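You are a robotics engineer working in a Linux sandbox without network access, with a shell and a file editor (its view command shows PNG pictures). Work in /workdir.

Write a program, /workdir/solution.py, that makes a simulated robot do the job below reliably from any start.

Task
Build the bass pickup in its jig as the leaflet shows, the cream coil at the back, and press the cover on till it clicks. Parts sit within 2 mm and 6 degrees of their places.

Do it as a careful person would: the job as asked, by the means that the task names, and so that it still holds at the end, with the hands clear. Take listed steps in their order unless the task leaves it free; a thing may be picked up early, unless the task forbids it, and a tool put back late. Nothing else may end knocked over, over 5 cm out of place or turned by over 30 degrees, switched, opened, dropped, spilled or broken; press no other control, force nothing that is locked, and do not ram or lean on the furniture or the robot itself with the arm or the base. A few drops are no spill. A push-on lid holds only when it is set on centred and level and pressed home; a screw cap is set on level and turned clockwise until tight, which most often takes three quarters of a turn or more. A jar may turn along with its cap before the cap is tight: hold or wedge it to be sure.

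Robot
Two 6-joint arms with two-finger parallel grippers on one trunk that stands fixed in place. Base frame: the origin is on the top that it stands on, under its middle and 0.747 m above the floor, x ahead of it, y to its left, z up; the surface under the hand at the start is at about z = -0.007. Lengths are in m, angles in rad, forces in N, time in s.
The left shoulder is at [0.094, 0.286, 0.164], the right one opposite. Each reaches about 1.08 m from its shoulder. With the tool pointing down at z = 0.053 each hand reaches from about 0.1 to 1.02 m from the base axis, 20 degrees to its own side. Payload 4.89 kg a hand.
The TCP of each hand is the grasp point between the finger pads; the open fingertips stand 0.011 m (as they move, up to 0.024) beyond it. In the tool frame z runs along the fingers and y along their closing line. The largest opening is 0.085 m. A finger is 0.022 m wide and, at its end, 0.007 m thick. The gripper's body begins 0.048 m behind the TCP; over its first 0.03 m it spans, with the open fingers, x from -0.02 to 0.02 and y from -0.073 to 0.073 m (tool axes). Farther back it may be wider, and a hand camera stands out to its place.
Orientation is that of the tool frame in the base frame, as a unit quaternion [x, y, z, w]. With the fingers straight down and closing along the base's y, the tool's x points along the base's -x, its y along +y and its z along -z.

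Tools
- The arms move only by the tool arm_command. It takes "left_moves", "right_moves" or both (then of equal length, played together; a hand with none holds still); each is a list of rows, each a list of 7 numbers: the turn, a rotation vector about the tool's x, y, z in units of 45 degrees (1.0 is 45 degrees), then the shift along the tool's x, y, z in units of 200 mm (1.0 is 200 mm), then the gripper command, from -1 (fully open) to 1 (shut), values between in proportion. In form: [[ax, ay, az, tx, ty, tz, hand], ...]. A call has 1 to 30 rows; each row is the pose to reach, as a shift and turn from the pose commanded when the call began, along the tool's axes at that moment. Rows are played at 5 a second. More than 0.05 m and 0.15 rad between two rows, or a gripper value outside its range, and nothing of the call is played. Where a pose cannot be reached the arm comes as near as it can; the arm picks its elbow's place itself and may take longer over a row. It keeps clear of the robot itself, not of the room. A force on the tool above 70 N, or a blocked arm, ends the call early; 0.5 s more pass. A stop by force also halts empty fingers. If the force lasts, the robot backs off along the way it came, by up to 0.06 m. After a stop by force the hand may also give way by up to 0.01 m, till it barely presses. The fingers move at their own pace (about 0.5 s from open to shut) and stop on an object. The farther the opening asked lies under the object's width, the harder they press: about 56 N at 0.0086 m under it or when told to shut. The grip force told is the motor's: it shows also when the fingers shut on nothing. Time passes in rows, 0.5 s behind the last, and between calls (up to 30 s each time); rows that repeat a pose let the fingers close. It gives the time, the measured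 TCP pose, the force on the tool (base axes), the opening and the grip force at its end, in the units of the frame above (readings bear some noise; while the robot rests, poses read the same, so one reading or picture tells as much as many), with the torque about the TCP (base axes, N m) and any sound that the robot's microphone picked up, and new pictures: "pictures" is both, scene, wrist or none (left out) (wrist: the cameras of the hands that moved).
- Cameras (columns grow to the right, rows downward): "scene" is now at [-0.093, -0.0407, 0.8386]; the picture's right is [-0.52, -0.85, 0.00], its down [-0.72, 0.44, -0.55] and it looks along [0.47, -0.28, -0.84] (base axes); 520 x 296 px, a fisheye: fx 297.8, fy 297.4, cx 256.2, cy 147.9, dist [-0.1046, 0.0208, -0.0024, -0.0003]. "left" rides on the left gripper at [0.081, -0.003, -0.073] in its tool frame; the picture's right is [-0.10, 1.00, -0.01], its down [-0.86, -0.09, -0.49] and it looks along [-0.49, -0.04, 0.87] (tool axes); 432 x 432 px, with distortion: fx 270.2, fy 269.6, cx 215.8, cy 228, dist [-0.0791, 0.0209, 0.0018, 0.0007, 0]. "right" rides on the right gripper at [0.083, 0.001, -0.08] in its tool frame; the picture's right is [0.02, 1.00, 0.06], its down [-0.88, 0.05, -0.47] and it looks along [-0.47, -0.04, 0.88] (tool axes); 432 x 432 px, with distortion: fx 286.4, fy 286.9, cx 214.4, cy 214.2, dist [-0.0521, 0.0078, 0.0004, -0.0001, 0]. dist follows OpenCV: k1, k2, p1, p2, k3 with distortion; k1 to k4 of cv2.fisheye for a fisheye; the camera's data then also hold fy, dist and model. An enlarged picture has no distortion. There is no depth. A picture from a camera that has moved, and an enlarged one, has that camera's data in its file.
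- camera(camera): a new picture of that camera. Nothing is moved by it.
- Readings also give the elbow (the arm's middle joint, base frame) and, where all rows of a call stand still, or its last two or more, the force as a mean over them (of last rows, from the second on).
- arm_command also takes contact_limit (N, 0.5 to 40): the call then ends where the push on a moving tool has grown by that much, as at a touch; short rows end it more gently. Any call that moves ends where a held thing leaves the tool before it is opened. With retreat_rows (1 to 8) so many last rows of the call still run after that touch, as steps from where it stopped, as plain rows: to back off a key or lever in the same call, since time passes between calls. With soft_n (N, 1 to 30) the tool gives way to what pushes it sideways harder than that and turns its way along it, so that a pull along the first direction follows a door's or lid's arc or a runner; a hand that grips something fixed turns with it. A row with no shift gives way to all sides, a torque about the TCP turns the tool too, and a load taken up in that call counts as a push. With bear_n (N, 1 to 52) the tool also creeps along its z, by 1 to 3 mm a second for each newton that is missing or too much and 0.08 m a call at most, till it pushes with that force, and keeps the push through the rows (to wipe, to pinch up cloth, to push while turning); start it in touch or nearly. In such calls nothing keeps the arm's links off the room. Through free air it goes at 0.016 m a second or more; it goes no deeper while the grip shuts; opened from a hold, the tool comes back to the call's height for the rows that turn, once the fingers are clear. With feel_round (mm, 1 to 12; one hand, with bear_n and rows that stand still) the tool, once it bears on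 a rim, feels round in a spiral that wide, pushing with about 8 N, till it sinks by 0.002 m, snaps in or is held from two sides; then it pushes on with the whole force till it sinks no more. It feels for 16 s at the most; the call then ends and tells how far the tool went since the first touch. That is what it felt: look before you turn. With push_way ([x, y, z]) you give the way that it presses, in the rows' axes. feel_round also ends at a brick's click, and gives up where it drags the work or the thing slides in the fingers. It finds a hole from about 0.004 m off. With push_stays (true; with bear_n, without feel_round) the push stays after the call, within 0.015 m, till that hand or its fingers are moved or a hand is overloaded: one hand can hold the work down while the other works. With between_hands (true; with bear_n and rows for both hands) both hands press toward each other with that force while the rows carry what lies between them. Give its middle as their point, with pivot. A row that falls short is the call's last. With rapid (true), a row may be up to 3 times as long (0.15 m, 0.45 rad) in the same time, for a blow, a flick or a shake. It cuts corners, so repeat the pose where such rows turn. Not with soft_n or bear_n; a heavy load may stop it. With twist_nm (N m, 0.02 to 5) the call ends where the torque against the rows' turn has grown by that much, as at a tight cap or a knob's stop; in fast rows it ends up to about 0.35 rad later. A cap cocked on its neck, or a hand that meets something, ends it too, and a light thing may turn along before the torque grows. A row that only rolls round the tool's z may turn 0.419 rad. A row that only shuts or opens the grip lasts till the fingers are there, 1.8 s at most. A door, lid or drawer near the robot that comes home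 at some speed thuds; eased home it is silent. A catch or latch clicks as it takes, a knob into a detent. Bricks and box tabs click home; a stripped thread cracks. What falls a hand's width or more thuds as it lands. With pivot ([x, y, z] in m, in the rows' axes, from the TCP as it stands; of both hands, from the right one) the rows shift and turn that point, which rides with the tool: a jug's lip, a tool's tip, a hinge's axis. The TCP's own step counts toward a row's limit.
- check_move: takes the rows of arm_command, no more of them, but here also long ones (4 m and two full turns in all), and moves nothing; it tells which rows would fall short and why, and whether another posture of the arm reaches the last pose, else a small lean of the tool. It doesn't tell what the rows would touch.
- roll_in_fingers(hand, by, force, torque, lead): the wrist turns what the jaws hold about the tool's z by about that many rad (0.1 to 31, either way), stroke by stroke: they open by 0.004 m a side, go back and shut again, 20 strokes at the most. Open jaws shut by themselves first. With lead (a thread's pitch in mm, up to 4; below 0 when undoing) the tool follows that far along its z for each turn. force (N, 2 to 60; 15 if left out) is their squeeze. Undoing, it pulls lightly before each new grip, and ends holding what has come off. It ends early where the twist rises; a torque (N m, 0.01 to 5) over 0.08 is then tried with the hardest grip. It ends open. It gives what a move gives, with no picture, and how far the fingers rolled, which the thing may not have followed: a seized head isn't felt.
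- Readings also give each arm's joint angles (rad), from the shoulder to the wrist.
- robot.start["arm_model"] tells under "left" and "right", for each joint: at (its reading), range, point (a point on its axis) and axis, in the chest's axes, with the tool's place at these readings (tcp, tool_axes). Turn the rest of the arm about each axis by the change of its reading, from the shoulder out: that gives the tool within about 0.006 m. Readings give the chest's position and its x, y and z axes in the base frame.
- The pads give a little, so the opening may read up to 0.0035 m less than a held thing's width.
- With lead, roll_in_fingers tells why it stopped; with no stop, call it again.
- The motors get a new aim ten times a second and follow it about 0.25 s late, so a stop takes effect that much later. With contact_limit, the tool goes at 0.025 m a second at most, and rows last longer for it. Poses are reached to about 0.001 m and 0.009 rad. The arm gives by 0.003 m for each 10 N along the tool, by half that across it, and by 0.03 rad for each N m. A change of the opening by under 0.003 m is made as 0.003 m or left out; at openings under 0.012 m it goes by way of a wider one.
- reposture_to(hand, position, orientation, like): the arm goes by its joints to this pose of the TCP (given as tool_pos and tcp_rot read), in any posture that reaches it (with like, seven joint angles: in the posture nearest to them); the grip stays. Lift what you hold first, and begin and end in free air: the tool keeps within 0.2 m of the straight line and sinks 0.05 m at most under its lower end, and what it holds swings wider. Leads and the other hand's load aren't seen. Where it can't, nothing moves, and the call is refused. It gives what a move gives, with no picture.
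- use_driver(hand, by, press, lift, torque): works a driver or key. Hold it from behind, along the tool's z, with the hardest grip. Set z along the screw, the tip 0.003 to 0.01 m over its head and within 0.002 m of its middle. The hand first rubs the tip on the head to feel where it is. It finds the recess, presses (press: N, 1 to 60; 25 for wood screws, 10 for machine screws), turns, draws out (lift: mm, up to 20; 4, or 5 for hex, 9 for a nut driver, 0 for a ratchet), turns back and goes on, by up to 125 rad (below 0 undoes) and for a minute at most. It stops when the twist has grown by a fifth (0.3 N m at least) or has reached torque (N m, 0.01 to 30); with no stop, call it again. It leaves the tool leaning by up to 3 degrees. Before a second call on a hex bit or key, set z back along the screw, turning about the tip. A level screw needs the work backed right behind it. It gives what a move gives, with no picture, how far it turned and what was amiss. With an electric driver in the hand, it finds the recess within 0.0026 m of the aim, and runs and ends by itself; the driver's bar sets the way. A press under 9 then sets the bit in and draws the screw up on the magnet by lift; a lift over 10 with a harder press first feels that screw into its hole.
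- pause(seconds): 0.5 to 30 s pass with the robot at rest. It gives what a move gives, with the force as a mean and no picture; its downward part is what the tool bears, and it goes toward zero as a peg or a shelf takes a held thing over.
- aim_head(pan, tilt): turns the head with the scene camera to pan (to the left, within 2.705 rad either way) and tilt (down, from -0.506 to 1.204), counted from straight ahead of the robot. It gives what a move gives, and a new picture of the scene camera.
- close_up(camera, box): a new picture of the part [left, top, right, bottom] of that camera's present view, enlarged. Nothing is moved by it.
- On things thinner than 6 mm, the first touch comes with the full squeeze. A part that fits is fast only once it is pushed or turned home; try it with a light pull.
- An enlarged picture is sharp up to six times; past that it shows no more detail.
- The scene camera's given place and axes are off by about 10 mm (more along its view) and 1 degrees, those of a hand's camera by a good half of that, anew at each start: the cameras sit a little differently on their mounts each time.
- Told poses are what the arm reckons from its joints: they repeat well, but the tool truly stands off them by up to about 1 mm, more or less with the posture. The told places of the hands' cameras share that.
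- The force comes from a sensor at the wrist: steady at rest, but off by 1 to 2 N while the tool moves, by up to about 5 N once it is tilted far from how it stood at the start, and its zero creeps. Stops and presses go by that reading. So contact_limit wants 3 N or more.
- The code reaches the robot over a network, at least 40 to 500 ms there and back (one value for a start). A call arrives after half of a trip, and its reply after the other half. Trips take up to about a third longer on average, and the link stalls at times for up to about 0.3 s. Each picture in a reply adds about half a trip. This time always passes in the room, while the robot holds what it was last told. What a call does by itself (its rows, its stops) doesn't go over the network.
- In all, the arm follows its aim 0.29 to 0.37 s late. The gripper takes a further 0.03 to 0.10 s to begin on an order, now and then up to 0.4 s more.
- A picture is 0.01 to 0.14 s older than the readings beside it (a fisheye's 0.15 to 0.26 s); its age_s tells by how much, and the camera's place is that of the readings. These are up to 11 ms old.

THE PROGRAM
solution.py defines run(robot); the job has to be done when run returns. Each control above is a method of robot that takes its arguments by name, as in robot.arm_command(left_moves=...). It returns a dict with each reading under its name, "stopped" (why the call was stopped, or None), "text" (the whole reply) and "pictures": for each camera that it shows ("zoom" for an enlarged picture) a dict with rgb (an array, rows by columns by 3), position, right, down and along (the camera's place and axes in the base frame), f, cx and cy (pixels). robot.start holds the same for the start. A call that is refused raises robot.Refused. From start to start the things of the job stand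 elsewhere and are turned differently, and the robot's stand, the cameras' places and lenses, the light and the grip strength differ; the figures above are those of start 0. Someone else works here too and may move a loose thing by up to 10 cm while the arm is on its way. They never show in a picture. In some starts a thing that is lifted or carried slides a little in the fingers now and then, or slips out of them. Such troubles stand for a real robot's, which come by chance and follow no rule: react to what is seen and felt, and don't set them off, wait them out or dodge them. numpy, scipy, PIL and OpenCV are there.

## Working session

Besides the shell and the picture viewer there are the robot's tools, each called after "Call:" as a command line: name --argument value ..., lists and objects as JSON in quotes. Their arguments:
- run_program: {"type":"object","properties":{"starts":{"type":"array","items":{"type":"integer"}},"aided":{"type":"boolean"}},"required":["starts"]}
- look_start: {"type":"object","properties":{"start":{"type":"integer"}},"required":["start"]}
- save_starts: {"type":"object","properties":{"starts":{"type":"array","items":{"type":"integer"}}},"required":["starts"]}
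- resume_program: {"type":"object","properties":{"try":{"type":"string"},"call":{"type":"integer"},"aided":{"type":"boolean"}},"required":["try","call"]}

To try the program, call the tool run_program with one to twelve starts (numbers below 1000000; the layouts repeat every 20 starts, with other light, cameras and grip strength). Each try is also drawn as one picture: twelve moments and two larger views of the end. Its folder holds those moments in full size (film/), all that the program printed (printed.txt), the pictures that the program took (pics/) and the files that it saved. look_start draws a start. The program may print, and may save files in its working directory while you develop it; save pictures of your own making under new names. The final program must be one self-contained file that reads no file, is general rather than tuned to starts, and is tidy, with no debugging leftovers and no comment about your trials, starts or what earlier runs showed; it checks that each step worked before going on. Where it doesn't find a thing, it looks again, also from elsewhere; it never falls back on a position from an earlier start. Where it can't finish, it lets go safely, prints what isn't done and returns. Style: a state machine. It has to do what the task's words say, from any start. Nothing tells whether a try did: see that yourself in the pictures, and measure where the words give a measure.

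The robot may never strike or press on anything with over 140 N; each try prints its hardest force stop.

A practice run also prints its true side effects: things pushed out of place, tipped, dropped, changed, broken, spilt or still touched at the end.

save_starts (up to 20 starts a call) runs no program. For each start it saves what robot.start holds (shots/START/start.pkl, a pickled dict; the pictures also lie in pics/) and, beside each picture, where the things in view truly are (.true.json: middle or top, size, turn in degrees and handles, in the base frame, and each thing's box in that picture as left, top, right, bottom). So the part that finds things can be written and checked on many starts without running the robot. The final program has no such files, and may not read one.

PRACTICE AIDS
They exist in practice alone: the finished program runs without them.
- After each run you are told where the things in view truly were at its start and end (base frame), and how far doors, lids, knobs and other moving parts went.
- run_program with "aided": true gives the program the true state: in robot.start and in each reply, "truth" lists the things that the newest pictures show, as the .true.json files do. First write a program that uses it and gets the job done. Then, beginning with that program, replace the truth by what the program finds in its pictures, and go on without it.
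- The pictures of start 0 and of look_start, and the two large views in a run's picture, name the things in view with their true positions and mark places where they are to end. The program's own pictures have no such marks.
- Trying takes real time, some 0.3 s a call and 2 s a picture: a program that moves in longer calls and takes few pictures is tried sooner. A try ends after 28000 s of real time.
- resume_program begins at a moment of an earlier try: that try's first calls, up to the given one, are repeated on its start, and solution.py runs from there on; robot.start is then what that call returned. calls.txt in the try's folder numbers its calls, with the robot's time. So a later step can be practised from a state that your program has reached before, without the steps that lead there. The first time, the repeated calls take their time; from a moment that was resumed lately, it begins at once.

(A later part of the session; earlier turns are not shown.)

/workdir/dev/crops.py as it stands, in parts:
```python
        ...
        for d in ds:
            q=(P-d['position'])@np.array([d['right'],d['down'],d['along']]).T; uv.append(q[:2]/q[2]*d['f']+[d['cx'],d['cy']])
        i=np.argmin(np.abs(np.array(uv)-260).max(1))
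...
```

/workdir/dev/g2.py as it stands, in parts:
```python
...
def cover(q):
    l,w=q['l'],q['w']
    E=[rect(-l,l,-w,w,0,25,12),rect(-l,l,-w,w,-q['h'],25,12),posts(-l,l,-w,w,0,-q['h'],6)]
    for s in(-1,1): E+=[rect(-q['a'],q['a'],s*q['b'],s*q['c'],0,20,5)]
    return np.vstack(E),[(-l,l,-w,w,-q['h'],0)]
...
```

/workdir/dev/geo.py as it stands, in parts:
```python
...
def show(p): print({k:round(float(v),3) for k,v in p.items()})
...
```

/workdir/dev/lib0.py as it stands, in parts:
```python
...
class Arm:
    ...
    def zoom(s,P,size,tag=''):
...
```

View /workdir/pics/m.png

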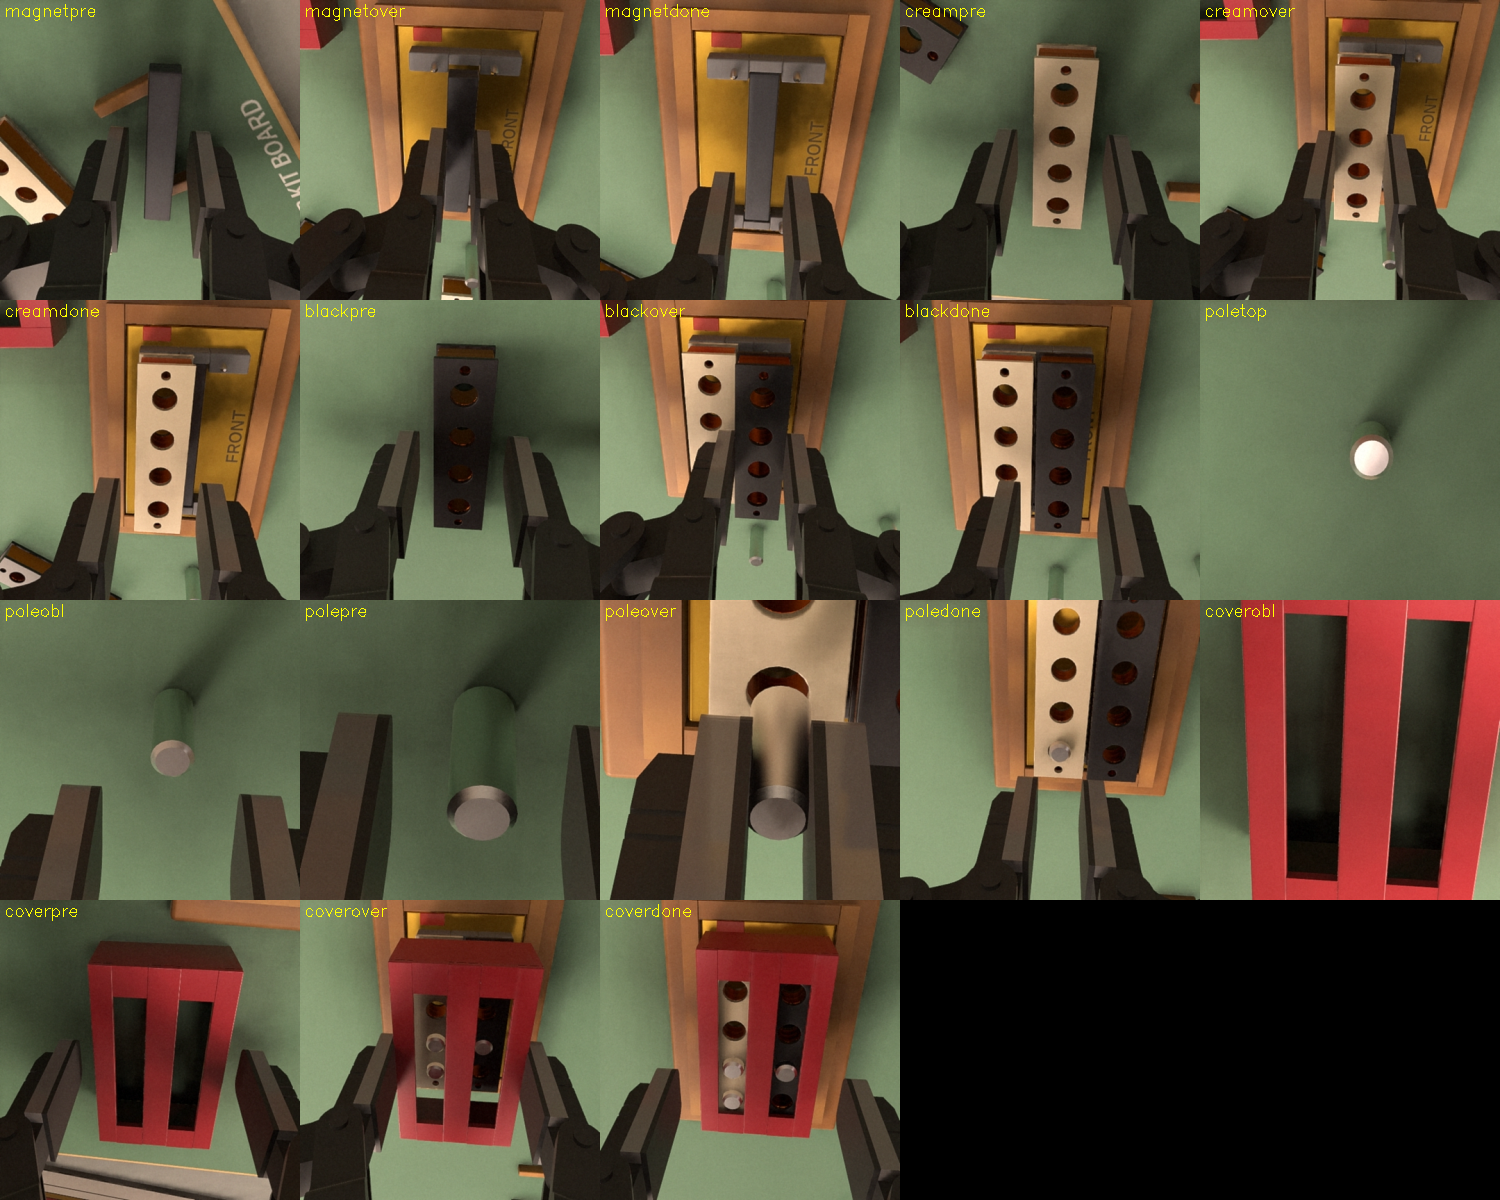

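```bash
mkdir -p /workdir/dev/src && cd /workdir/dev/src && cat > a_geo.py <<'E'
"""Builds the bass pickup in its jig: magnet, cream coil, black coil, eight poles, cover.

The head camera tells roughly where things lie. The hand cameras, calibrated on the jig, measure
each part by fitting its edges: before the grasp, in the fingers and in its seat.
Lengths are in mm and angles in rad. A pose is a 4 x 4 matrix, in the base frame unless told.
"""
from collections import Counter
from dataclasses import dataclass
from itertools import product

import cv2
import numpy as np
from numpy.linalg import inv, norm
from scipy import fft, ndimage
from scipy.optimize import least_squares
from scipy.spatial.transform import Rotation

PI = np.pi
SIGNS = (-1, 1)


# ---------------------------------------------------------------- poses

def shift(x=0.0, y=0.0, z=0.0):
    pose = np.eye(4)
    pose[:3, 3] = x, y, z
    return pose


def turn(x=0.0, y=0.0, z=0.0):
    pose = np.eye(4)
    pose[:3, :3] = cv2.Rodrigues(np.array([x, y, z], float))[0]
    return pose


def pose_of(place, rotation):
    pose = shift(*place)
    pose[:3, :3] = rotation[:3, :3]
    return pose


def step_pose(step):
    """The pose of six numbers: a shift and a rotation vector."""
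    return pose_of(step[:3], turn(*step[3:]))


def pose_step(pose):
    return np.r_[pose[:3, 3], Rotation.from_matrix(pose[:3, :3]).as_rotvec()]


def apply(pose, points):
    return np.asarray(points) @ pose[:3, :3].T + pose[:3, 3]


def place(pose):
    return pose[:3, 3]


def apart(first, second):
    """The distance between two poses, seen from above."""
    return norm(first[:2, 3] - second[:2, 3])


def at_height(pose, z):
    return shift(z=z - pose[2, 3]) @ pose


def heading(pose):
    """The turn of a pose about the vertical, told by its y axis."""
    return np.arctan2(-pose[0, 1], pose[1, 1])


def wrap(angle):
    return (angle + PI) % (2 * PI) - PI


DOWN = turn(y=PI)


# ---------------------------------------------------------------- shapes

def segment(start, end):
    """Edge samples along a line, as rows of point and tangent."""
    start, way = np.array(start, float), np.subtract(end, start)
    count = max(2, round(norm(way) / 3))
    shares = (np.arange(count)[:, None] + 1) / (count + 1)
    return np.hstack([start + shares * way, np.tile(way / norm(way), (count, 1))])


def rectangle(x0, x1, y0, y1, z):
    corners = [(x0, y0, z), (x1, y0, z), (x1, y1, z), (x0, y1, z)]
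    return np.vstack([segment(corners[i - 1], corners[i]) for i in range(4)])


def circle(x, z, radius, count):
    angles = (np.arange(count) + 0.5) * 2 * PI / count
    cos, sin, zero = np.cos(angles), np.sin(angles), np.zeros(count)
    return np.c_[x + radius * cos, radius * sin, z + zero, -sin, cos, zero]


def cuboid(x, y, z):
    """The twelve edges of a block with these half sizes."""
    uprights = [segment((a * x, b * y, -z), (a * x, b * y, z)) for a, b in product(SIGNS, SIGNS)]
    return [rectangle(-x, x, -y, y, z), rectangle(-x, x, -y, y, -z), *uprights]


def blocks_of(*spans):
    """Blocks as low and high corners, from spans (x0, x1, y0, y1, z0, z1)."""
    return np.sort(np.array(spans, float).reshape(-1, 3, 2), axis=2).transpose(0, 2, 1)


def hidden(points, eye, blocks):
    """Which points have one of the blocks between them and the eye."""
    rays = (eye - points)[:, None] + 1e-9
    low = (blocks[:, 0] + 0.05 - points[:, None]) / rays
    high = (blocks[:, 1] - 0.05 - points[:, None]) / rays
    enter, leave = np.minimum(low, high).max(axis=2), np.maximum(low, high).min(axis=2)
    return ((enter < leave) & (leave > 0)).any(axis=1)


def block_distance(points, blocks):
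    """Each point's distance from the nearest block, negative inside one."""
    beyond = np.maximum(blocks[:, 0] - points[:, None], points[:, None] - blocks[:, 1])
    return (norm(np.maximum(beyond, 0), axis=2) + np.minimum(beyond.max(axis=2), 0)).min(axis=1)


class Shape:
    """A rigid thing's edges, the blocks that fill it, and spots that show its colour."""

    def __init__(self, scale, edges, blocks, spots):
        self.edges = np.vstack(edges) * [scale, scale, scale, 1, 1, 1]
        self.blocks = blocks * scale
        self.spots = np.array(spots, float) * scale
        self.half = self.blocks[0, 1]

    def outline(self, eye):
        """The edges that show from a point of the shape's own frame."""
        return self.edges[~hidden(self.edges[:, :3], eye, self.blocks)]

    def rise(self, pose):
        """How far it reaches above and below its middle in this pose."""
        return np.abs(pose[2, :3]) @ self.half

    def plan(self, rest):
        """The uppermost edges of the shape as it rests, and their height over its middle."""
        edges = self.outline(rest[2, :3] * 1e4)
        points, tangents = apply(rest, edges[:, :3]), apply(rest, edges[:, 3:])
        level = np.abs(tangents[:, 2]) < 0.9
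        keep = level & (points[:, 2] > points[level, 2].max() - self.relief)
        return points[keep], tangents[keep], np.median(points[keep, 2])

    relief = 5.0


class Pole(Shape):
    """A steel rod along its z axis, chamfered at both ends."""

    def __init__(self, scale):
        rings = [circle(0, end * z, radius, 24) for end in SIGNS for z, radius in ((12, 3.53), (10.9, 4.5))]
        spots = [(x, y, z) for x, y, z in product((-1.5, 0, 1.5), (-1.5, 0, 1.5), (-12, 12))]
        super().__init__(scale, rings, blocks_of((-4.5, 4.5, -4.5, 4.5, -12, 12)), spots)

    def outline(self, eye):
        radius, end = self.half[0], self.half[2] - 1
        points, off_axis = self.edges[:, :3], norm(eye[:2])
        near_end = np.sign(points[:, 2]) * (eye[2] - points[:, 2]) > 0
        near_side = points[:, :2] @ eye[:2] > radius ** 2
        past_chamfer = (np.abs(points[:, 2]) < end + 0.5) | (off_axis > 1.5 * abs(eye[2]))
        edges = [self.edges[near_end | (near_side & past_chamfer)]]
        if off_axis > 0.15 * abs(eye[2]):
            for side in SIGNS:
                angle = np.arctan2(eye[1], eye[0]) + side * np.arccos(radius / max(off_axis, radius))
                x, y = radius * np.cos(angle), radius * np.sin(angle)
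                edges += [segment((x, y, -end), (x, y, end))] * 2
        return np.vstack(edges)


def magnet_shape(scale):
    x, y, z = 35.9, 5.64, 3.56
    spots = [(u, *spot) for u in range(-30, 31, 10) for spot in ((0, z), (0, -z), (y, 0), (-y, 0))]
    return Shape(scale, cuboid(x, y, z), blocks_of((-x, x, -y, y, -z, z)), spots)


def coil_shape(scale):
    x, y, z = 40.7, 10.56, 6.53
    edges, spots = cuboid(x, y, z), []
    for face in SIGNS:
        edges.append(rectangle(-x, x, -y, y, face * (z - 1.5)))
        edges += [circle(u, face * z, 4.77, 16) for u in POLE_PLACES]
        edges += [circle(end * 36.5, face * z, 1.66, 6) for end in SIGNS]
        for u, side in product(range(-36, 37, 18), SIGNS):
            spots += [(u, side * 6, face * z), (u, side * y, face * (z - 0.75))]
    return Shape(scale, edges, blocks_of((-x, x, -y, y, -z, z)), spots)


def cover_shape(scale):
    x, y, z = 44.33, 25.1, 11.8
    slots = [rectangle(-32.6, 32.6, side * 5.6, side * 17.0, z) for side in SIGNS]
    spots = [(u, *spot) for u in range(-30, 31, 15) for spot in ((0, z), (21, z), (-21, z), (y, 0), (-y, 0))]
    return Shape(scale, cuboid(x, y, z) + slots, blocks_of((-x, x, -y, y, -z, z)), spots)


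def jig_shape(scale):
    """The jig with the base plate in it. Origin: the plate's top; y points to the back."""
    edges = [rectangle(-x, x, -y, y, z) for x, y, z in
             ((49.5, 27.8, 1), (57.3, 35.6, 1), (57.3, 35.6, -3.3), (65.9, 44.1, -3.3), (65.9, 44.1, BOARD_TOP))]
    spans = [(-65.9, 65.9, -44.1, 44.1, BOARD_TOP, -3.3)]
    for a in SIGNS:
        spans += [(a * 49.5, a * 57.3, -35.6, 35.6, -4, 1), (-57.3, 57.3, a * 27.8, a * 35.6, -4, 1),
                  (a * 36.6, a * 41.1, -7, 7, 0, SADDLE_TOP)]
        for z in (0, SADDLE_TOP):
            edges += [segment((a * x, -y, z), (a * x, y, z)) for x, y in ((36.6, 6.4), (41.1, 21.66))]
        for b in SIGNS:
            spans.append((a * 33, a * 41.1, b * 6.4, b * 21.66, 0, SADDLE_TOP))
            corners = [(a * x, b * y) for x, y in ((36.6, 6.4), (33, 6.4), (33, 21.66), (41.1, 21.66))]
            for i, z in product(range(3), (0, SADDLE_TOP)):
                edges.append(segment((*corners[i], z), (*corners[i + 1], z)))
    shape = Shape(scale, edges, blocks_of(*spans), [(45.5, y, 1) for y in (12, 15, 18)])
    shape.relief = 12.0
    return shape


POLE_PLACES = (-27, -9, 9, 27)
SADDLE_TOP = 7.07
BOARD_TOP = -13.9
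E
cat > b_vision.py <<'E'


# ---------------------------------------------------------------- pictures and edge fitting

def camera_pose(picture):
    axes = np.array([picture["right"], picture["down"], picture["along"]]).T
    return pose_of(np.array(picture["position"]) * 1000, Rotation.from_matrix(axes).as_matrix())


def zoom_box(picture, point, field):
    """The square of a camera's plain picture that shows so many mm round a point of the camera's frame."""
    lens = np.array([[picture["f"], 0, picture["cx"]], [0, picture.get("fy", picture["f"]), picture["cy"]], [0, 0, 1]])
    project = cv2.fisheye.projectPoints if picture.get("model") == "fisheye" else cv2.projectPoints
    distortion = np.array(picture.get("dist", np.zeros(4)), float)
    middle = project(point.reshape(1, 1, 3), np.zeros(3), np.zeros(3), lens, distortion)[0].ravel()
    size = np.array(picture["rgb"].shape[1::-1])
    half = int(min(picture["f"] * field / 2 / norm(point), size.min() / 2))
    middle = np.clip(middle, half, size - half).astype(int)
    return [int(value) for value in (*(middle - half), *(middle + half))]


def sample(image, pixels):
    pixels = pixels.astype(np.float32)
    return cv2.remap(image, pixels[..., 0], pixels[..., 1], cv2.INTER_LINEAR, borderMode=cv2.BORDER_REPLICATE)


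def edge_field(image, valid=None):
    """Per pixel the cosine and sine of twice the gradient's angle, faded out where there is only grain."""
    gx, gy = cv2.Sobel(image, -1, 1, 0), cv2.Sobel(image, -1, 0, 1)
    xx, yy, xy = (np.einsum("ijk,ijk->ij", a, b) for a, b in ((gx, gx), (gy, gy), (gx, gy)))
    energy = xx + yy
    grain = 4 * np.median(energy if valid is None else energy[valid]) + 1e-4
    return np.dstack([xx - yy, 2 * xy]) / (energy + grain)[..., None]


def doubled(normals):
    return np.stack([normals[..., 0] ** 2 - normals[..., 1] ** 2, 2 * normals[..., 0] * normals[..., 1]], axis=-1)


class View:
    """An enlarged picture with its camera, and the things (pose, blocks) known to stand in its way."""

    def __init__(self, picture, correction, screens=()):
        self.told = camera_pose(picture)
        self.camera = self.told @ correction
        self.focal, self.middle = picture["f"], np.array([picture["cx"], picture["cy"]])
        self.image = cv2.GaussianBlur(np.log(picture["rgb"].astype(np.float32) + 25), (0, 0), 0.8)
        self.field = edge_field(self.image)
        self.screens = list(screens)

    def project(self, points):
        local = apply(inv(self.camera), points)
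        return local[..., :2] / np.maximum(local[..., 2:], 1) * self.focal + self.middle

    def frames(self, pixels):
        return ((pixels > 3) & (pixels < np.array(self.image.shape[1::-1]) - 4)).all(axis=-1)

    def shows(self, points):
        shown = self.frames(self.project(points))
        for pose, blocks in self.screens:
            shown &= ~hidden(apply(inv(pose), points), place(inv(pose) @ self.camera), blocks)
        return shown

    def pixels_per_mm(self, pose):
        return self.focal / max((inv(self.camera) @ pose)[2, 3], 1)

    def outline(self, shape, pose):
        edges = shape.outline(place(inv(pose) @ self.camera))
        return edges[self.shows(apply(pose, edges[:, :3]))]

    def trace(self, edges, poses):
        """The pixels and normals of edge samples, for one pose or a stack of them."""
        axes, origins = np.swapaxes(poses[..., :3, :3], -1, -2), poses[..., None, :3, 3]
        pixels = self.project(edges[:, :3] @ axes + origins)
        along = self.project((edges[:, :3] + 0.1 * edges[:, 3:]) @ axes + origins) - pixels
        return pixels, along[..., ::-1] * [-1, 1] / (norm(along, axis=-1, keepdims=True) + 1e-9)

    def nearest_edges(self, pixels, normals, reach):
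        """How far along each normal the likeliest edge lies, and how clear it is (0 to 1)."""
        steps = np.arange(-np.ceil(reach) - 1, np.ceil(reach) + 1.1, 0.5)
        lines = pixels[:, None] + steps[:, None] * normals[:, None]
        sideways = (normals[:, ::-1] * [1, -1])[:, None]
        profile = sum(sample(self.image, lines + k * sideways) for k in (-1.5, 0, 1.5))
        slope = norm(profile[:, 2:] - profile[:, :-2], axis=2)
        before, here, after = slope[:, :-2], slope[:, 1:-1], slope[:, 2:]
        merit = ((here > before) & (here >= after)) * here * np.exp(-(steps[2:-2] / reach) ** 2)
        best = np.arange(len(pixels)), merit.argmax(axis=1)
        bend = np.minimum(before[best] - 2 * here[best] + after[best], -1e-9)
        offsets = steps[2:-2][best[1]] + np.clip(0.25 * (before[best] - after[best]) / bend, -0.5, 0.5)
        found = sample(self.field, (pixels + offsets[:, None] * normals)[None])[0]
        return offsets, np.maximum((found * doubled(normals)).sum(axis=1), 0) * (merit[best] > 0)

    def tone(self, shape, pose):
        """A thing's colour as the logarithm of red, green and blue; None if it doesn't show."""
        spots = apply(pose, shape.spots[~hidden(shape.spots, place(inv(pose) @ self.camera), shape.blocks)])
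        spots = spots[self.shows(spots)]
        return np.median(sample(self.image, self.project(spots)[None])[0], axis=0) if len(spots) else None


def outlines(views, shape, pose):
    """The views that show a fair share of a thing, each with the edges that it shows."""
    pairs = [(view, view.outline(shape, pose)) for view in views]
    return [(view, edges) for view, edges in pairs if len(edges) >= 0.15 * len(shape.edges)]


def agreement(views, shape, pose):
    """The share of a thing's edges that the pictures bear out (0 to 1)."""
    marks = []
    for view, edges in outlines(views, shape, pose):
        slack = max(0.8, 0.25 * view.pixels_per_mm(pose))
        offsets, clearness = view.nearest_edges(*view.trace(edges, pose), 2 * slack)
        marks.extend(clearness * np.exp(-0.5 * (offsets / slack) ** 2))
    return float(np.mean(marks)) if marks else 0.0


def refine(views, shape, pose, spread, reaches=(1.5, 1.0, 0.6, 0.4), prior=None):
    """Draws a pose onto the pictures' edges. The spread tells how far it may be from the prior, in its own axes."""
    prior, stiffness = pose if prior is None else prior, np.diag(1 / np.square(spread))
    for reach in reaches:
        slopes, misses, weights, widths = [], [], [], []
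        for view, edges in outlines(views, shape, pose):
            pixels, normals = view.trace(edges, pose)
            span = max(2.0, reach * view.pixels_per_mm(pose))
            offsets, clearness = view.nearest_edges(pixels, normals, span)
            nudged = np.array([view.project(apply(pose, edges[:, :3] + 0.01 * axis)) for axis in np.eye(3)])
            gains = ((nudged - pixels) * normals).sum(axis=2).T / 0.01
            slopes.extend(np.hstack([gains, np.cross(edges[:, :3], gains)]))
            misses.extend(offsets)
            weights.extend(clearness)
            widths.extend([span / 4] * len(edges))
        if not slopes:
            break
        slopes, step, drift = np.array(slopes), np.zeros(6), pose_step(inv(prior) @ pose)
        for _ in range(6):
            weighted = slopes.T * (weights / (1 + ((misses - slopes @ step) / widths) ** 2))
            step = np.linalg.solve(weighted @ slopes + stiffness, weighted @ misses - stiffness @ drift)
        pose = pose @ step_pose(step)
    return pose


def best_fit(views, shape, guesses, spread, tries=5):
    """Refines the likeliest of many guessed poses; gives the best pose and its agreement."""
    guesses = np.array(guesses)
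    marks = np.zeros(len(guesses))
    for view, edges in outlines(views, shape, guesses[0]):
        pixels, normals = view.trace(edges, guesses)
        field = cv2.GaussianBlur(view.field, (0, 0), max(0.7, 0.5 * view.pixels_per_mm(guesses[0])))
        marks += ((sample(field, pixels) * doubled(normals)).sum(axis=2) * view.frames(pixels)).mean(axis=1)
    poses = [refine(views, shape, guesses[i], spread) for i in np.argsort(-marks)[:tries]]
    return max(((pose, agreement(views, shape, pose)) for pose in poses), key=lambda fit: fit[1])


def scan(views, shape, rest, middle, reach, cell, yaws, count):
    """Slides a resting shape's plan over a level area; gives the poses where it matches best."""
    points, tangents, lift = shape.plan(rest)
    margin = norm(points[:, :2], axis=1).max() + 2
    size = [fft.next_fast_len(int(2 * (half + margin) / cell)) for half in np.broadcast_to(reach, 2)]
    offsets = (np.moveaxis(np.indices(size), 0, -1) - np.array(size) / 2) * cell
    plane = np.dstack([offsets, np.full(size, lift)]) + middle
    field = np.zeros((*size, 2), np.float32)
    for view in views:
        pixels = view.project(plane)
        valid = view.frames(pixels)
        if valid.any():
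            blur = 0.35 * cell * view.pixels_per_mm(shift(*middle))
            field[valid] = edge_field(sample(cv2.GaussianBlur(view.image, (0, 0), blur), pixels), valid)[valid]
    spectrum = fft.fft2(cv2.GaussianBlur(field, (0, 0), 0.7).view(np.complex64)[..., 0])
    best, best_yaw = np.full(size, -1.0), np.zeros(size)
    for yaw in yaws:
        cells = np.round(apply(turn(z=yaw), points)[:, :2] / cell).astype(int)
        along = apply(turn(z=yaw), tangents)
        pattern = np.zeros(size, np.complex64)
        np.add.at(pattern, tuple(cells.T), np.exp(-2j * np.arctan2(along[:, 1], along[:, 0])))
        marks = fft.ifft2(spectrum * fft.fft2(pattern).conj()).real / len(points)
        best_yaw[marks > best] = yaw
        best = np.maximum(best, marks)
    best[(np.abs(offsets) > reach).any(axis=2)] = -1
    peaks = np.argwhere((best == ndimage.maximum_filter(best, int(6 / cell) | 1)) & (best > 0.15))
    peaks = sorted(map(tuple, peaks), key=lambda peak: -best[peak])[:count]
    return [shift(*middle) @ shift(*offsets[peak]) @ turn(z=best_yaw[peak]) @ rest for peak in peaks]
E
cd .. && cat > t1.py <<'E'
import json,glob,time,pickle,sys
exec(open('src/a_geo.py').read()); exec(open('src/b_vision.py').read())
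np.set_printoptions(precision=2,suppress=True,linewidth=170)
def load(f):
    d=json.load(open(f[:-4]+'.json')); d['rgb']=cv2.imread(f)[...,::-1].copy(); return d
J={}
for s in [0,1,2,3,4,5,6,7,8,9,20,21]:
    t=time.time()
    vs=[View(load(f),np.eye(4)) for f in sorted(glob.glob(f'../runs/007_start{s}/pics/*zoom.png'))]
    out=[]
    for g in scan(vs,jig_shape(1),np.eye(4),np.array([300,0,20]),(250,300),1.5,np.arange(0,PI,0.06),4):
        ray=place(g)-place(vs[0].camera)
        gs=[shift(*(ray*k))@g@shift(x,y)@turn(z=a) for k in (0,-.06,-.04,-.02,.02,.04,.06) for x in range(-4,5) for y in range(-4,5) for a in (-.02,0,.02)]
        p,a=best_fit(vs,jig_shape(1),gs,[10,10,20,.01,.01,.1]); out.append((a,p))
    out.sort(key=lambda o:-o[0]); J[s]=out[0][1]
    sh=jig_shape(1); v=max(vs,key=lambda v:len(v.outline(sh,J[s])))
    print(s,[round(o[0],2) for o in out],place(J[s]),round(np.degrees(heading(J[s]))),v.tone(sh,J[s]),v.tone(sh,J[s]@turn(z=PI)),round(time.time()-t,1))
pickle.dump(J,open('J.pkl','wb'))
E
python t1.py
```

```text
0 [0.84, 0.7, 0.68, 0.38] [237.01  48.92  -1.03] 93 [5.47 5.26 4.44] [5.13 4.47 4.31] 2.5
1 [0.83, 0.67, 0.67, 0.5] [215.82  23.01  23.09] 96 [5.55 5.39 4.54] [5.19 4.56 4.41] 2.2
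2 [0.82, 0.68, 0.67, 0.51] [311.49 -27.06  44.77] 87 [5.36 5.14 4.43] [5.13 4.41 4.46] 2.1
3 [0.84, 0.84, 0.68, 0.67] [252.55  -0.33  14.27] 83 [5.38 5.14 4.32] [5.06 4.32 4.23] 2.3
4 [0.87, 0.72, 0.72, 0.58] [206.37  37.86  37.4 ] 96 [5.63 5.63 4.99] [5.31 4.76 4.58] 2.1
5 [0.81, 0.66, 0.63, 0.45] [316.07 -60.21  -0.14] 96 [5.54 5.4  4.73] [5.2  4.55 4.49] 2.4
6 [0.87, 0.87, 0.87, 0.71] [313.42  60.94  61.34] 96 [5.62 5.45 4.59] [5.44 4.75 4.58] 2.0
7 [0.86, 0.71, 0.67, 0.47] [338.76   0.02  17.82] 85 [5.39 5.18 4.29] [5.19 4.47 4.37] 1.9
8 [0.87, 0.87, 0.87, 0.68] [299.84  46.84  63.73] 84 [5.48 5.28 4.6 ] [5.23 4.5  4.54] 2.3
9 [0.85, 0.67, 0.65, 0.48] [282.13  85.77  27.84] 84 [5.34 5.25 4.58] [5.06 4.55 4.44] 2.6
20 [0.85, 0.68, 0.66, 0.56] [251.94  34.     0.28] 93 [5.57 5.43 4.75] [5.3  4.67 4.63] 2.3
21 [0.85, 0.69, 0.67, 0.53] [239.82  17.06  20.76] 95 [5.39 5.22 4.63] [5.02 4.46 4.41] 2.3
```

```bash
cd /workdir/dev && cat > t2.py <<'E'
import json,glob,time,pickle,sys
exec(open('src/a_geo.py').read()); exec(open('src/b_vision.py').read())
np.set_printoptions(precision=2,suppress=True,linewidth=170)
def load(f):
    d=json.load(open(f[:-4]+'.json')); d['rgb']=cv2.imread(f)[...,::-1].copy(); return d
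J=pickle.load(open('J.pkl','rb')); M=pickle.load(open('polemarks.pkl','rb'))
for s in J:
    t=time.time()
    vs=[View(load(f),np.eye(4)) for f in sorted(glob.glob(f'../runs/007_start{s}/pics/*zoom.png'))]
    zb=J[s][2,3]+BOARD_TOP
    print('==',s)
    for name,sh,rest,yaws,cell,n,dz in [('cover',cover_shape(1),np.eye(4),np.arange(0,PI,.06),1.5,5,0),('coil',coil_shape(1),np.eye(4),np.arange(0,PI,.06),1.2,10,0),('mag',magnet_shape(1),np.eye(4),np.arange(0,PI,.06),1.5,60,6),
        ('pole',Pole(1),np.eye(4),[0],.7,100,0),('lying',Pole(1),turn(y=PI/2),np.arange(0,PI,.13),1,100,0)]:
        out=[]
        for g in scan(vs,sh,rest,np.array([290,0,zb+dz+sh.rise(rest)]),(290,430),cell,yaws,n):
            v=min(vs,key=lambda v:np.abs(v.project(place(g))-260).max())
            sp=[3,3,.1,.002,.002,.1] if name!='lying' else [.1,3,3,.1,.002,.002]
            p=refine([v],sh,g,sp); a=agreement([v],sh,p)
            top=place(p)+[0,0,sh.rise(p)]; c=place(v.camera); hit=(c+(top-c)*(10-c[2])/(top[2]-c[2]))[:2]
            true=np.min(norm(np.array(M[s])[:,:2]*1000-hit,axis=1))<7
            tone=v.tone(sh,p)
            uv=(inv(J[s]@turn(z=PI))@p)[:2,3]
            if tone is None or uv[1]>215: continue
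            br=tone.mean()-np.median(v.image[::4,::4].mean(2)); rd=tone[0]-tone[1]
            if name=='pole' and not true and (br<-0.3): continue
            if abs(uv[0])<66 and abs(uv[1])<50: continue
            out.append((a,'%s%.2f(%d,%d|%.1f,%.1f)'%('*' if true else '',a,*uv,br,rd) if not true else '*%.2f|%.1f'%(a,br)))
        print(name,*[o[1] for o in sorted(out,reverse=True)[:{'pole':11,'mag':4,'cover':1,'lying':2}.get(name,3)]])
    print(round(time.time()-t,1))
E
python t2.py
```

```text
== 0
cover 0.81(64,100|-0.3,0.9)
coil 0.68(-118,68|-0.7,0.1) 0.66(-180,-4|0.3,0.1) 0.46(-129,54|-0.6,0.0)
mag 0.77(53,101|-0.5,0.3) 0.75(64,113|-0.3,0.8) 0.73(76,102|-0.5,0.4) 0.72(53,97|-0.5,0.4)
pole *0.58|0.6 *0.51|0.3 *0.47|0.6 *0.45|0.7 *0.44|0.5 0.42(-202,-109|0.2,-0.1) *0.41|0.3 *0.41|0.7 *0.40|0.3 0.39(-260,-109|0.0,-0.1) 0.35(-180,-109|0.3,-0.1)
lying 0.46(69,149|-0.2,0.8) 0.45(-145,-3|-0.7,0.2)
3.7
== 1
cover 0.88(-28,95|-0.2,0.5)
coil 0.78(-121,-13|0.5,0.0) 0.74(-179,55|-0.6,0.0) 0.59(-136,-3|0.1,-0.0)
mag 0.80(-173,-58|-0.6,-0.1) 0.74(-17,98|-0.5,0.1) 0.74(-39,95|-0.5,0.1) 0.72(-18,105|-0.5,0.0)
pole *0.55|0.5 *0.49|0.7 *0.48|0.5 *0.47|0.5 *0.46|0.5 *0.46|0.6 *0.42|0.6 0.39(-202,-109|0.2,-0.2) 0.38(-259,-109|0.0,-0.2) 0.32(-180,-109|0.2,-0.1) *0.32|-0.3
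lying *0.57|-0.3 0.46(-92,-30|-0.4,0.0)
3.7
== 2
cover 0.87(46,140|-0.1,0.7)
coil 0.77(-91,100|-0.5,0.0) 0.76(-179,-5|0.2,0.1) 0.48(-197,-5|-0.0,0.0)
mag 0.79(-179,-67|-0.6,-0.1) 0.74(37,147|-0.2,0.7) 0.68(46,147|-0.4,0.3) 0.65(56,148|-0.2,0.7)
pole *0.54|0.6 *0.52|0.5 *0.51|0.6 0.48(-126,-90|0.7,0.0) *0.48|0.5 *0.48|0.6 *0.46|0.6 *0.45|0.7 0.38(-259,-113|0.1,-0.2) 0.38(-202,-113|0.1,-0.1) 0.34(-180,-113|0.1,-0.1)
lying 0.46(24,164|-0.3,0.6) 0.44(115,-50|-0.6,0.0)
3.8
== 3
cover 0.87(-22,100|-0.3,0.7)
coil 0.77(-123,-41|0.5,0.1) 0.75(-180,57|-0.8,0.1) 0.54(-135,-28|0.3,0.1)
mag 0.77(-184,-54|-0.5,0.0) 0.60(-39,87|-0.3,0.4) 0.59(-43,95|-0.2,0.4) 0.57(-34,103|-0.5,0.2)
pole *0.53|0.4 *0.50|0.2 *0.49|0.2 *0.49|0.3 *0.45|0.2 0.43(-202,-109|0.2,-0.1) *0.42|-0.2 0.40(-259,-109|0.1,-0.1) *0.40|0.6 *0.39|0.3 0.33(-179,-109|0.3,-0.1)
lying 0.47(-149,-11|-0.1,-0.1) 0.45(-100,-66|-0.3,-0.1)
3.8
== 4
cover 0.85(18,108|-0.2,0.6)
coil 0.78(-179,56|-0.6,-0.0) 0.74(-179,-4|0.3,0.0) 0.50(-161,56|-0.4,-0.0)
mag 0.79(28,106|-0.5,0.2) 0.78(28,109|-0.5,0.1) 0.75(-179,-66|-0.6,-0.1) 0.72(19,123|-0.3,0.6)
pole *0.62|0.3 *0.61|0.4 *0.56|0.5 *0.54|0.3 *0.51|0.4 *0.49|0.3 *0.48|0.4 *0.45|0.5 0.41(-201,-109|0.2,-0.1) 0.40(-258,-109|0.0,-0.2) 0.33(-180,-109|0.2,-0.1)
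lying 0.55(16,77|-0.2,0.5) 0.46(-144,-3|-0.6,0.1)
3.7
== 5
cover 0.92(-17,155|-0.3,0.6)
coil 0.74(-110,-3|0.2,0.0) 0.73(-110,102|-0.7,0.0) 0.49(-91,-6|0.0,0.2)
mag 0.80(-179,-66|-0.6,-0.1) 0.57(-101,-21|-0.4,-0.1) 0.56(-16,174|-0.6,0.6) 0.55(-18,162|-0.6,0.4)
pole *0.63|0.4 *0.54|0.2 *0.52|0.2 *0.51|0.2 *0.50|0.4 *0.50|0.2 *0.49|0.2 0.36(-205,-112|0.2,-0.1) 0.36(321,31|0.2,-0.0) 0.34(-212,-112|0.3,-0.1) 0.33(-183,-112|0.2,-0.1)
lying 0.53(-100,-274|-0.4,-0.0) 0.48(-39,176|-0.7,0.6)
3.5
== 6
cover 0.92(-8,120|-0.1,0.7)
coil 0.77(-179,-4|0.3,0.0) 0.77(-114,61|-0.6,0.0) 0.52(-97,53|-0.5,-0.0)
mag 0.73(-179,-66|-0.6,-0.1) 0.57(-9,128|-0.5,0.4) 0.55(134,209|-0.1,0.0) 0.55(142,209|-0.2,0.0)
pole *0.49|0.5 *0.48|0.4 *0.48|0.6 *0.48|0.5 *0.45|0.6 *0.44|0.5 *0.44|0.6 *0.44|0.5 0.39(-201,-113|0.1,-0.1) 0.34(-258,-113|0.1,-0.1) 0.34(-179,-113|0.2,-0.1)
lying 0.46(-145,-2|-0.7,0.3) 0.45(-156,-63|-0.5,-0.1)
3.6
== 7
cover 0.87(-45,139|-0.2,0.8)
coil 0.73(-127,58|-0.6,0.0) 0.72(-179,-5|0.2,0.1) 0.55(-161,-5|-0.0,0.1)
mag 0.77(-35,145|-0.5,0.1) 0.76(-57,142|-0.4,0.0) 0.74(-48,156|-0.3,0.4) 0.74(-179,-66|-0.6,-0.1)
pole *0.55|0.7 *0.53|0.7 *0.51|0.6 *0.48|0.6 *0.45|0.6 *0.43|0.6 *0.42|0.7 *0.41|0.5 0.39(-200,-113|0.2,-0.1) 0.33(-178,-113|0.3,-0.1) 0.33(-207,-113|0.4,-0.1)
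lying 0.49(-57,178|-1.0,0.5) 0.47(21,-304|-0.5,-0.0)
4.0
== 8
cover 0.93(-55,105|-0.2,0.7)
coil 0.74(-180,57|-0.7,0.0) 0.63(-111,-28|0.2,0.0) 0.50(-162,57|-0.6,0.0)
mag 0.82(-178,-54|-0.7,-0.0) 0.59(-50,77|-0.5,0.1) 0.58(-66,82|-0.5,0.1) 0.56(-50,110|-0.2,0.7)
pole *0.62|0.5 *0.53|0.6 *0.51|0.4 *0.48|0.4 *0.48|0.4 *0.45|0.3 *0.42|0.3 0.39(-200,-111|0.2,-0.1) *0.37|0.5 0.33(-140,-12|0.4,0.0) 0.33(-257,-110|0.1,-0.1)
lying 0.45(80,-282|-0.6,-0.0) 0.42(-80,-40|-0.4,0.1)
3.9
== 9
cover 0.85(4,107|-0.2,0.5)
coil 0.69(-127,74|-0.6,-0.0) 0.66(-181,-2|0.3,-0.0) 0.50(-163,-2|-0.0,0.0)
mag 0.78(115,209|-0.2,-0.1) 0.77(139,208|-0.2,-0.1) 0.77(152,208|-0.2,-0.1) 0.76(127,209|-0.2,-0.1)
pole *0.51|0.4 *0.50|0.5 *0.49|0.4 *0.47|0.5 *0.46|0.4 *0.46|0.7 0.39(-202,-109|0.1,-0.2) 0.39(-261,-108|0.1,-0.2) *0.38|0.6 *0.37|0.7 0.33(-179,-109|0.2,-0.2)
lying 0.43(-98,60|-0.9,-0.0) 0.43(-147,-1|-0.8,0.2)
3.7
== 20
cover 0.84(64,100|-0.2,0.6)
coil 0.77(-119,69|-0.6,0.0) 0.69(-179,-5|0.3,0.0) 0.51(-129,54|-0.5,-0.0)
mag 0.73(53,108|-0.5,0.1) 0.69(77,100|-0.4,0.2) 0.69(65,100|-0.2,0.6) 0.66(76,105|-0.5,0.0)
pole *0.50|0.6 *0.48|0.5 *0.47|0.6 *0.47|0.4 *0.46|0.4 *0.46|0.6 0.43(-201,-109|0.2,-0.1) 0.38(-258,-109|0.0,-0.2) 0.37(-179,-109|0.2,-0.1) *0.36|0.5 *0.35|0.6
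lying 0.46(58,138|-0.7,0.5) 0.44(-145,-3|-0.5,0.2)
3.6
== 21
cover 0.88(-28,95|-0.2,0.6)
coil 0.83(-121,-12|0.3,0.1) 0.75(-179,56|-0.7,0.1) 0.64(-136,-3|0.1,0.1)
mag 0.77(-40,102|-0.5,0.0) 0.72(-38,90|-0.4,0.2) 0.72(-28,102|-0.3,0.5) 0.71(-172,-58|-0.6,-0.0)
pole *0.59|0.5 *0.58|0.5 *0.56|0.4 *0.56|0.4 *0.55|0.4 *0.46|0.5 *0.44|0.6 *0.42|0.5 0.41(-202,-109|0.2,-0.1) 0.40(-259,-109|0.0,-0.1) 0.34(-180,-109|0.2,-0.1)
lying 0.49(-92,-30|-0.3,0.0) 0.45(-149,-57|-0.6,-0.1)
3.8
```

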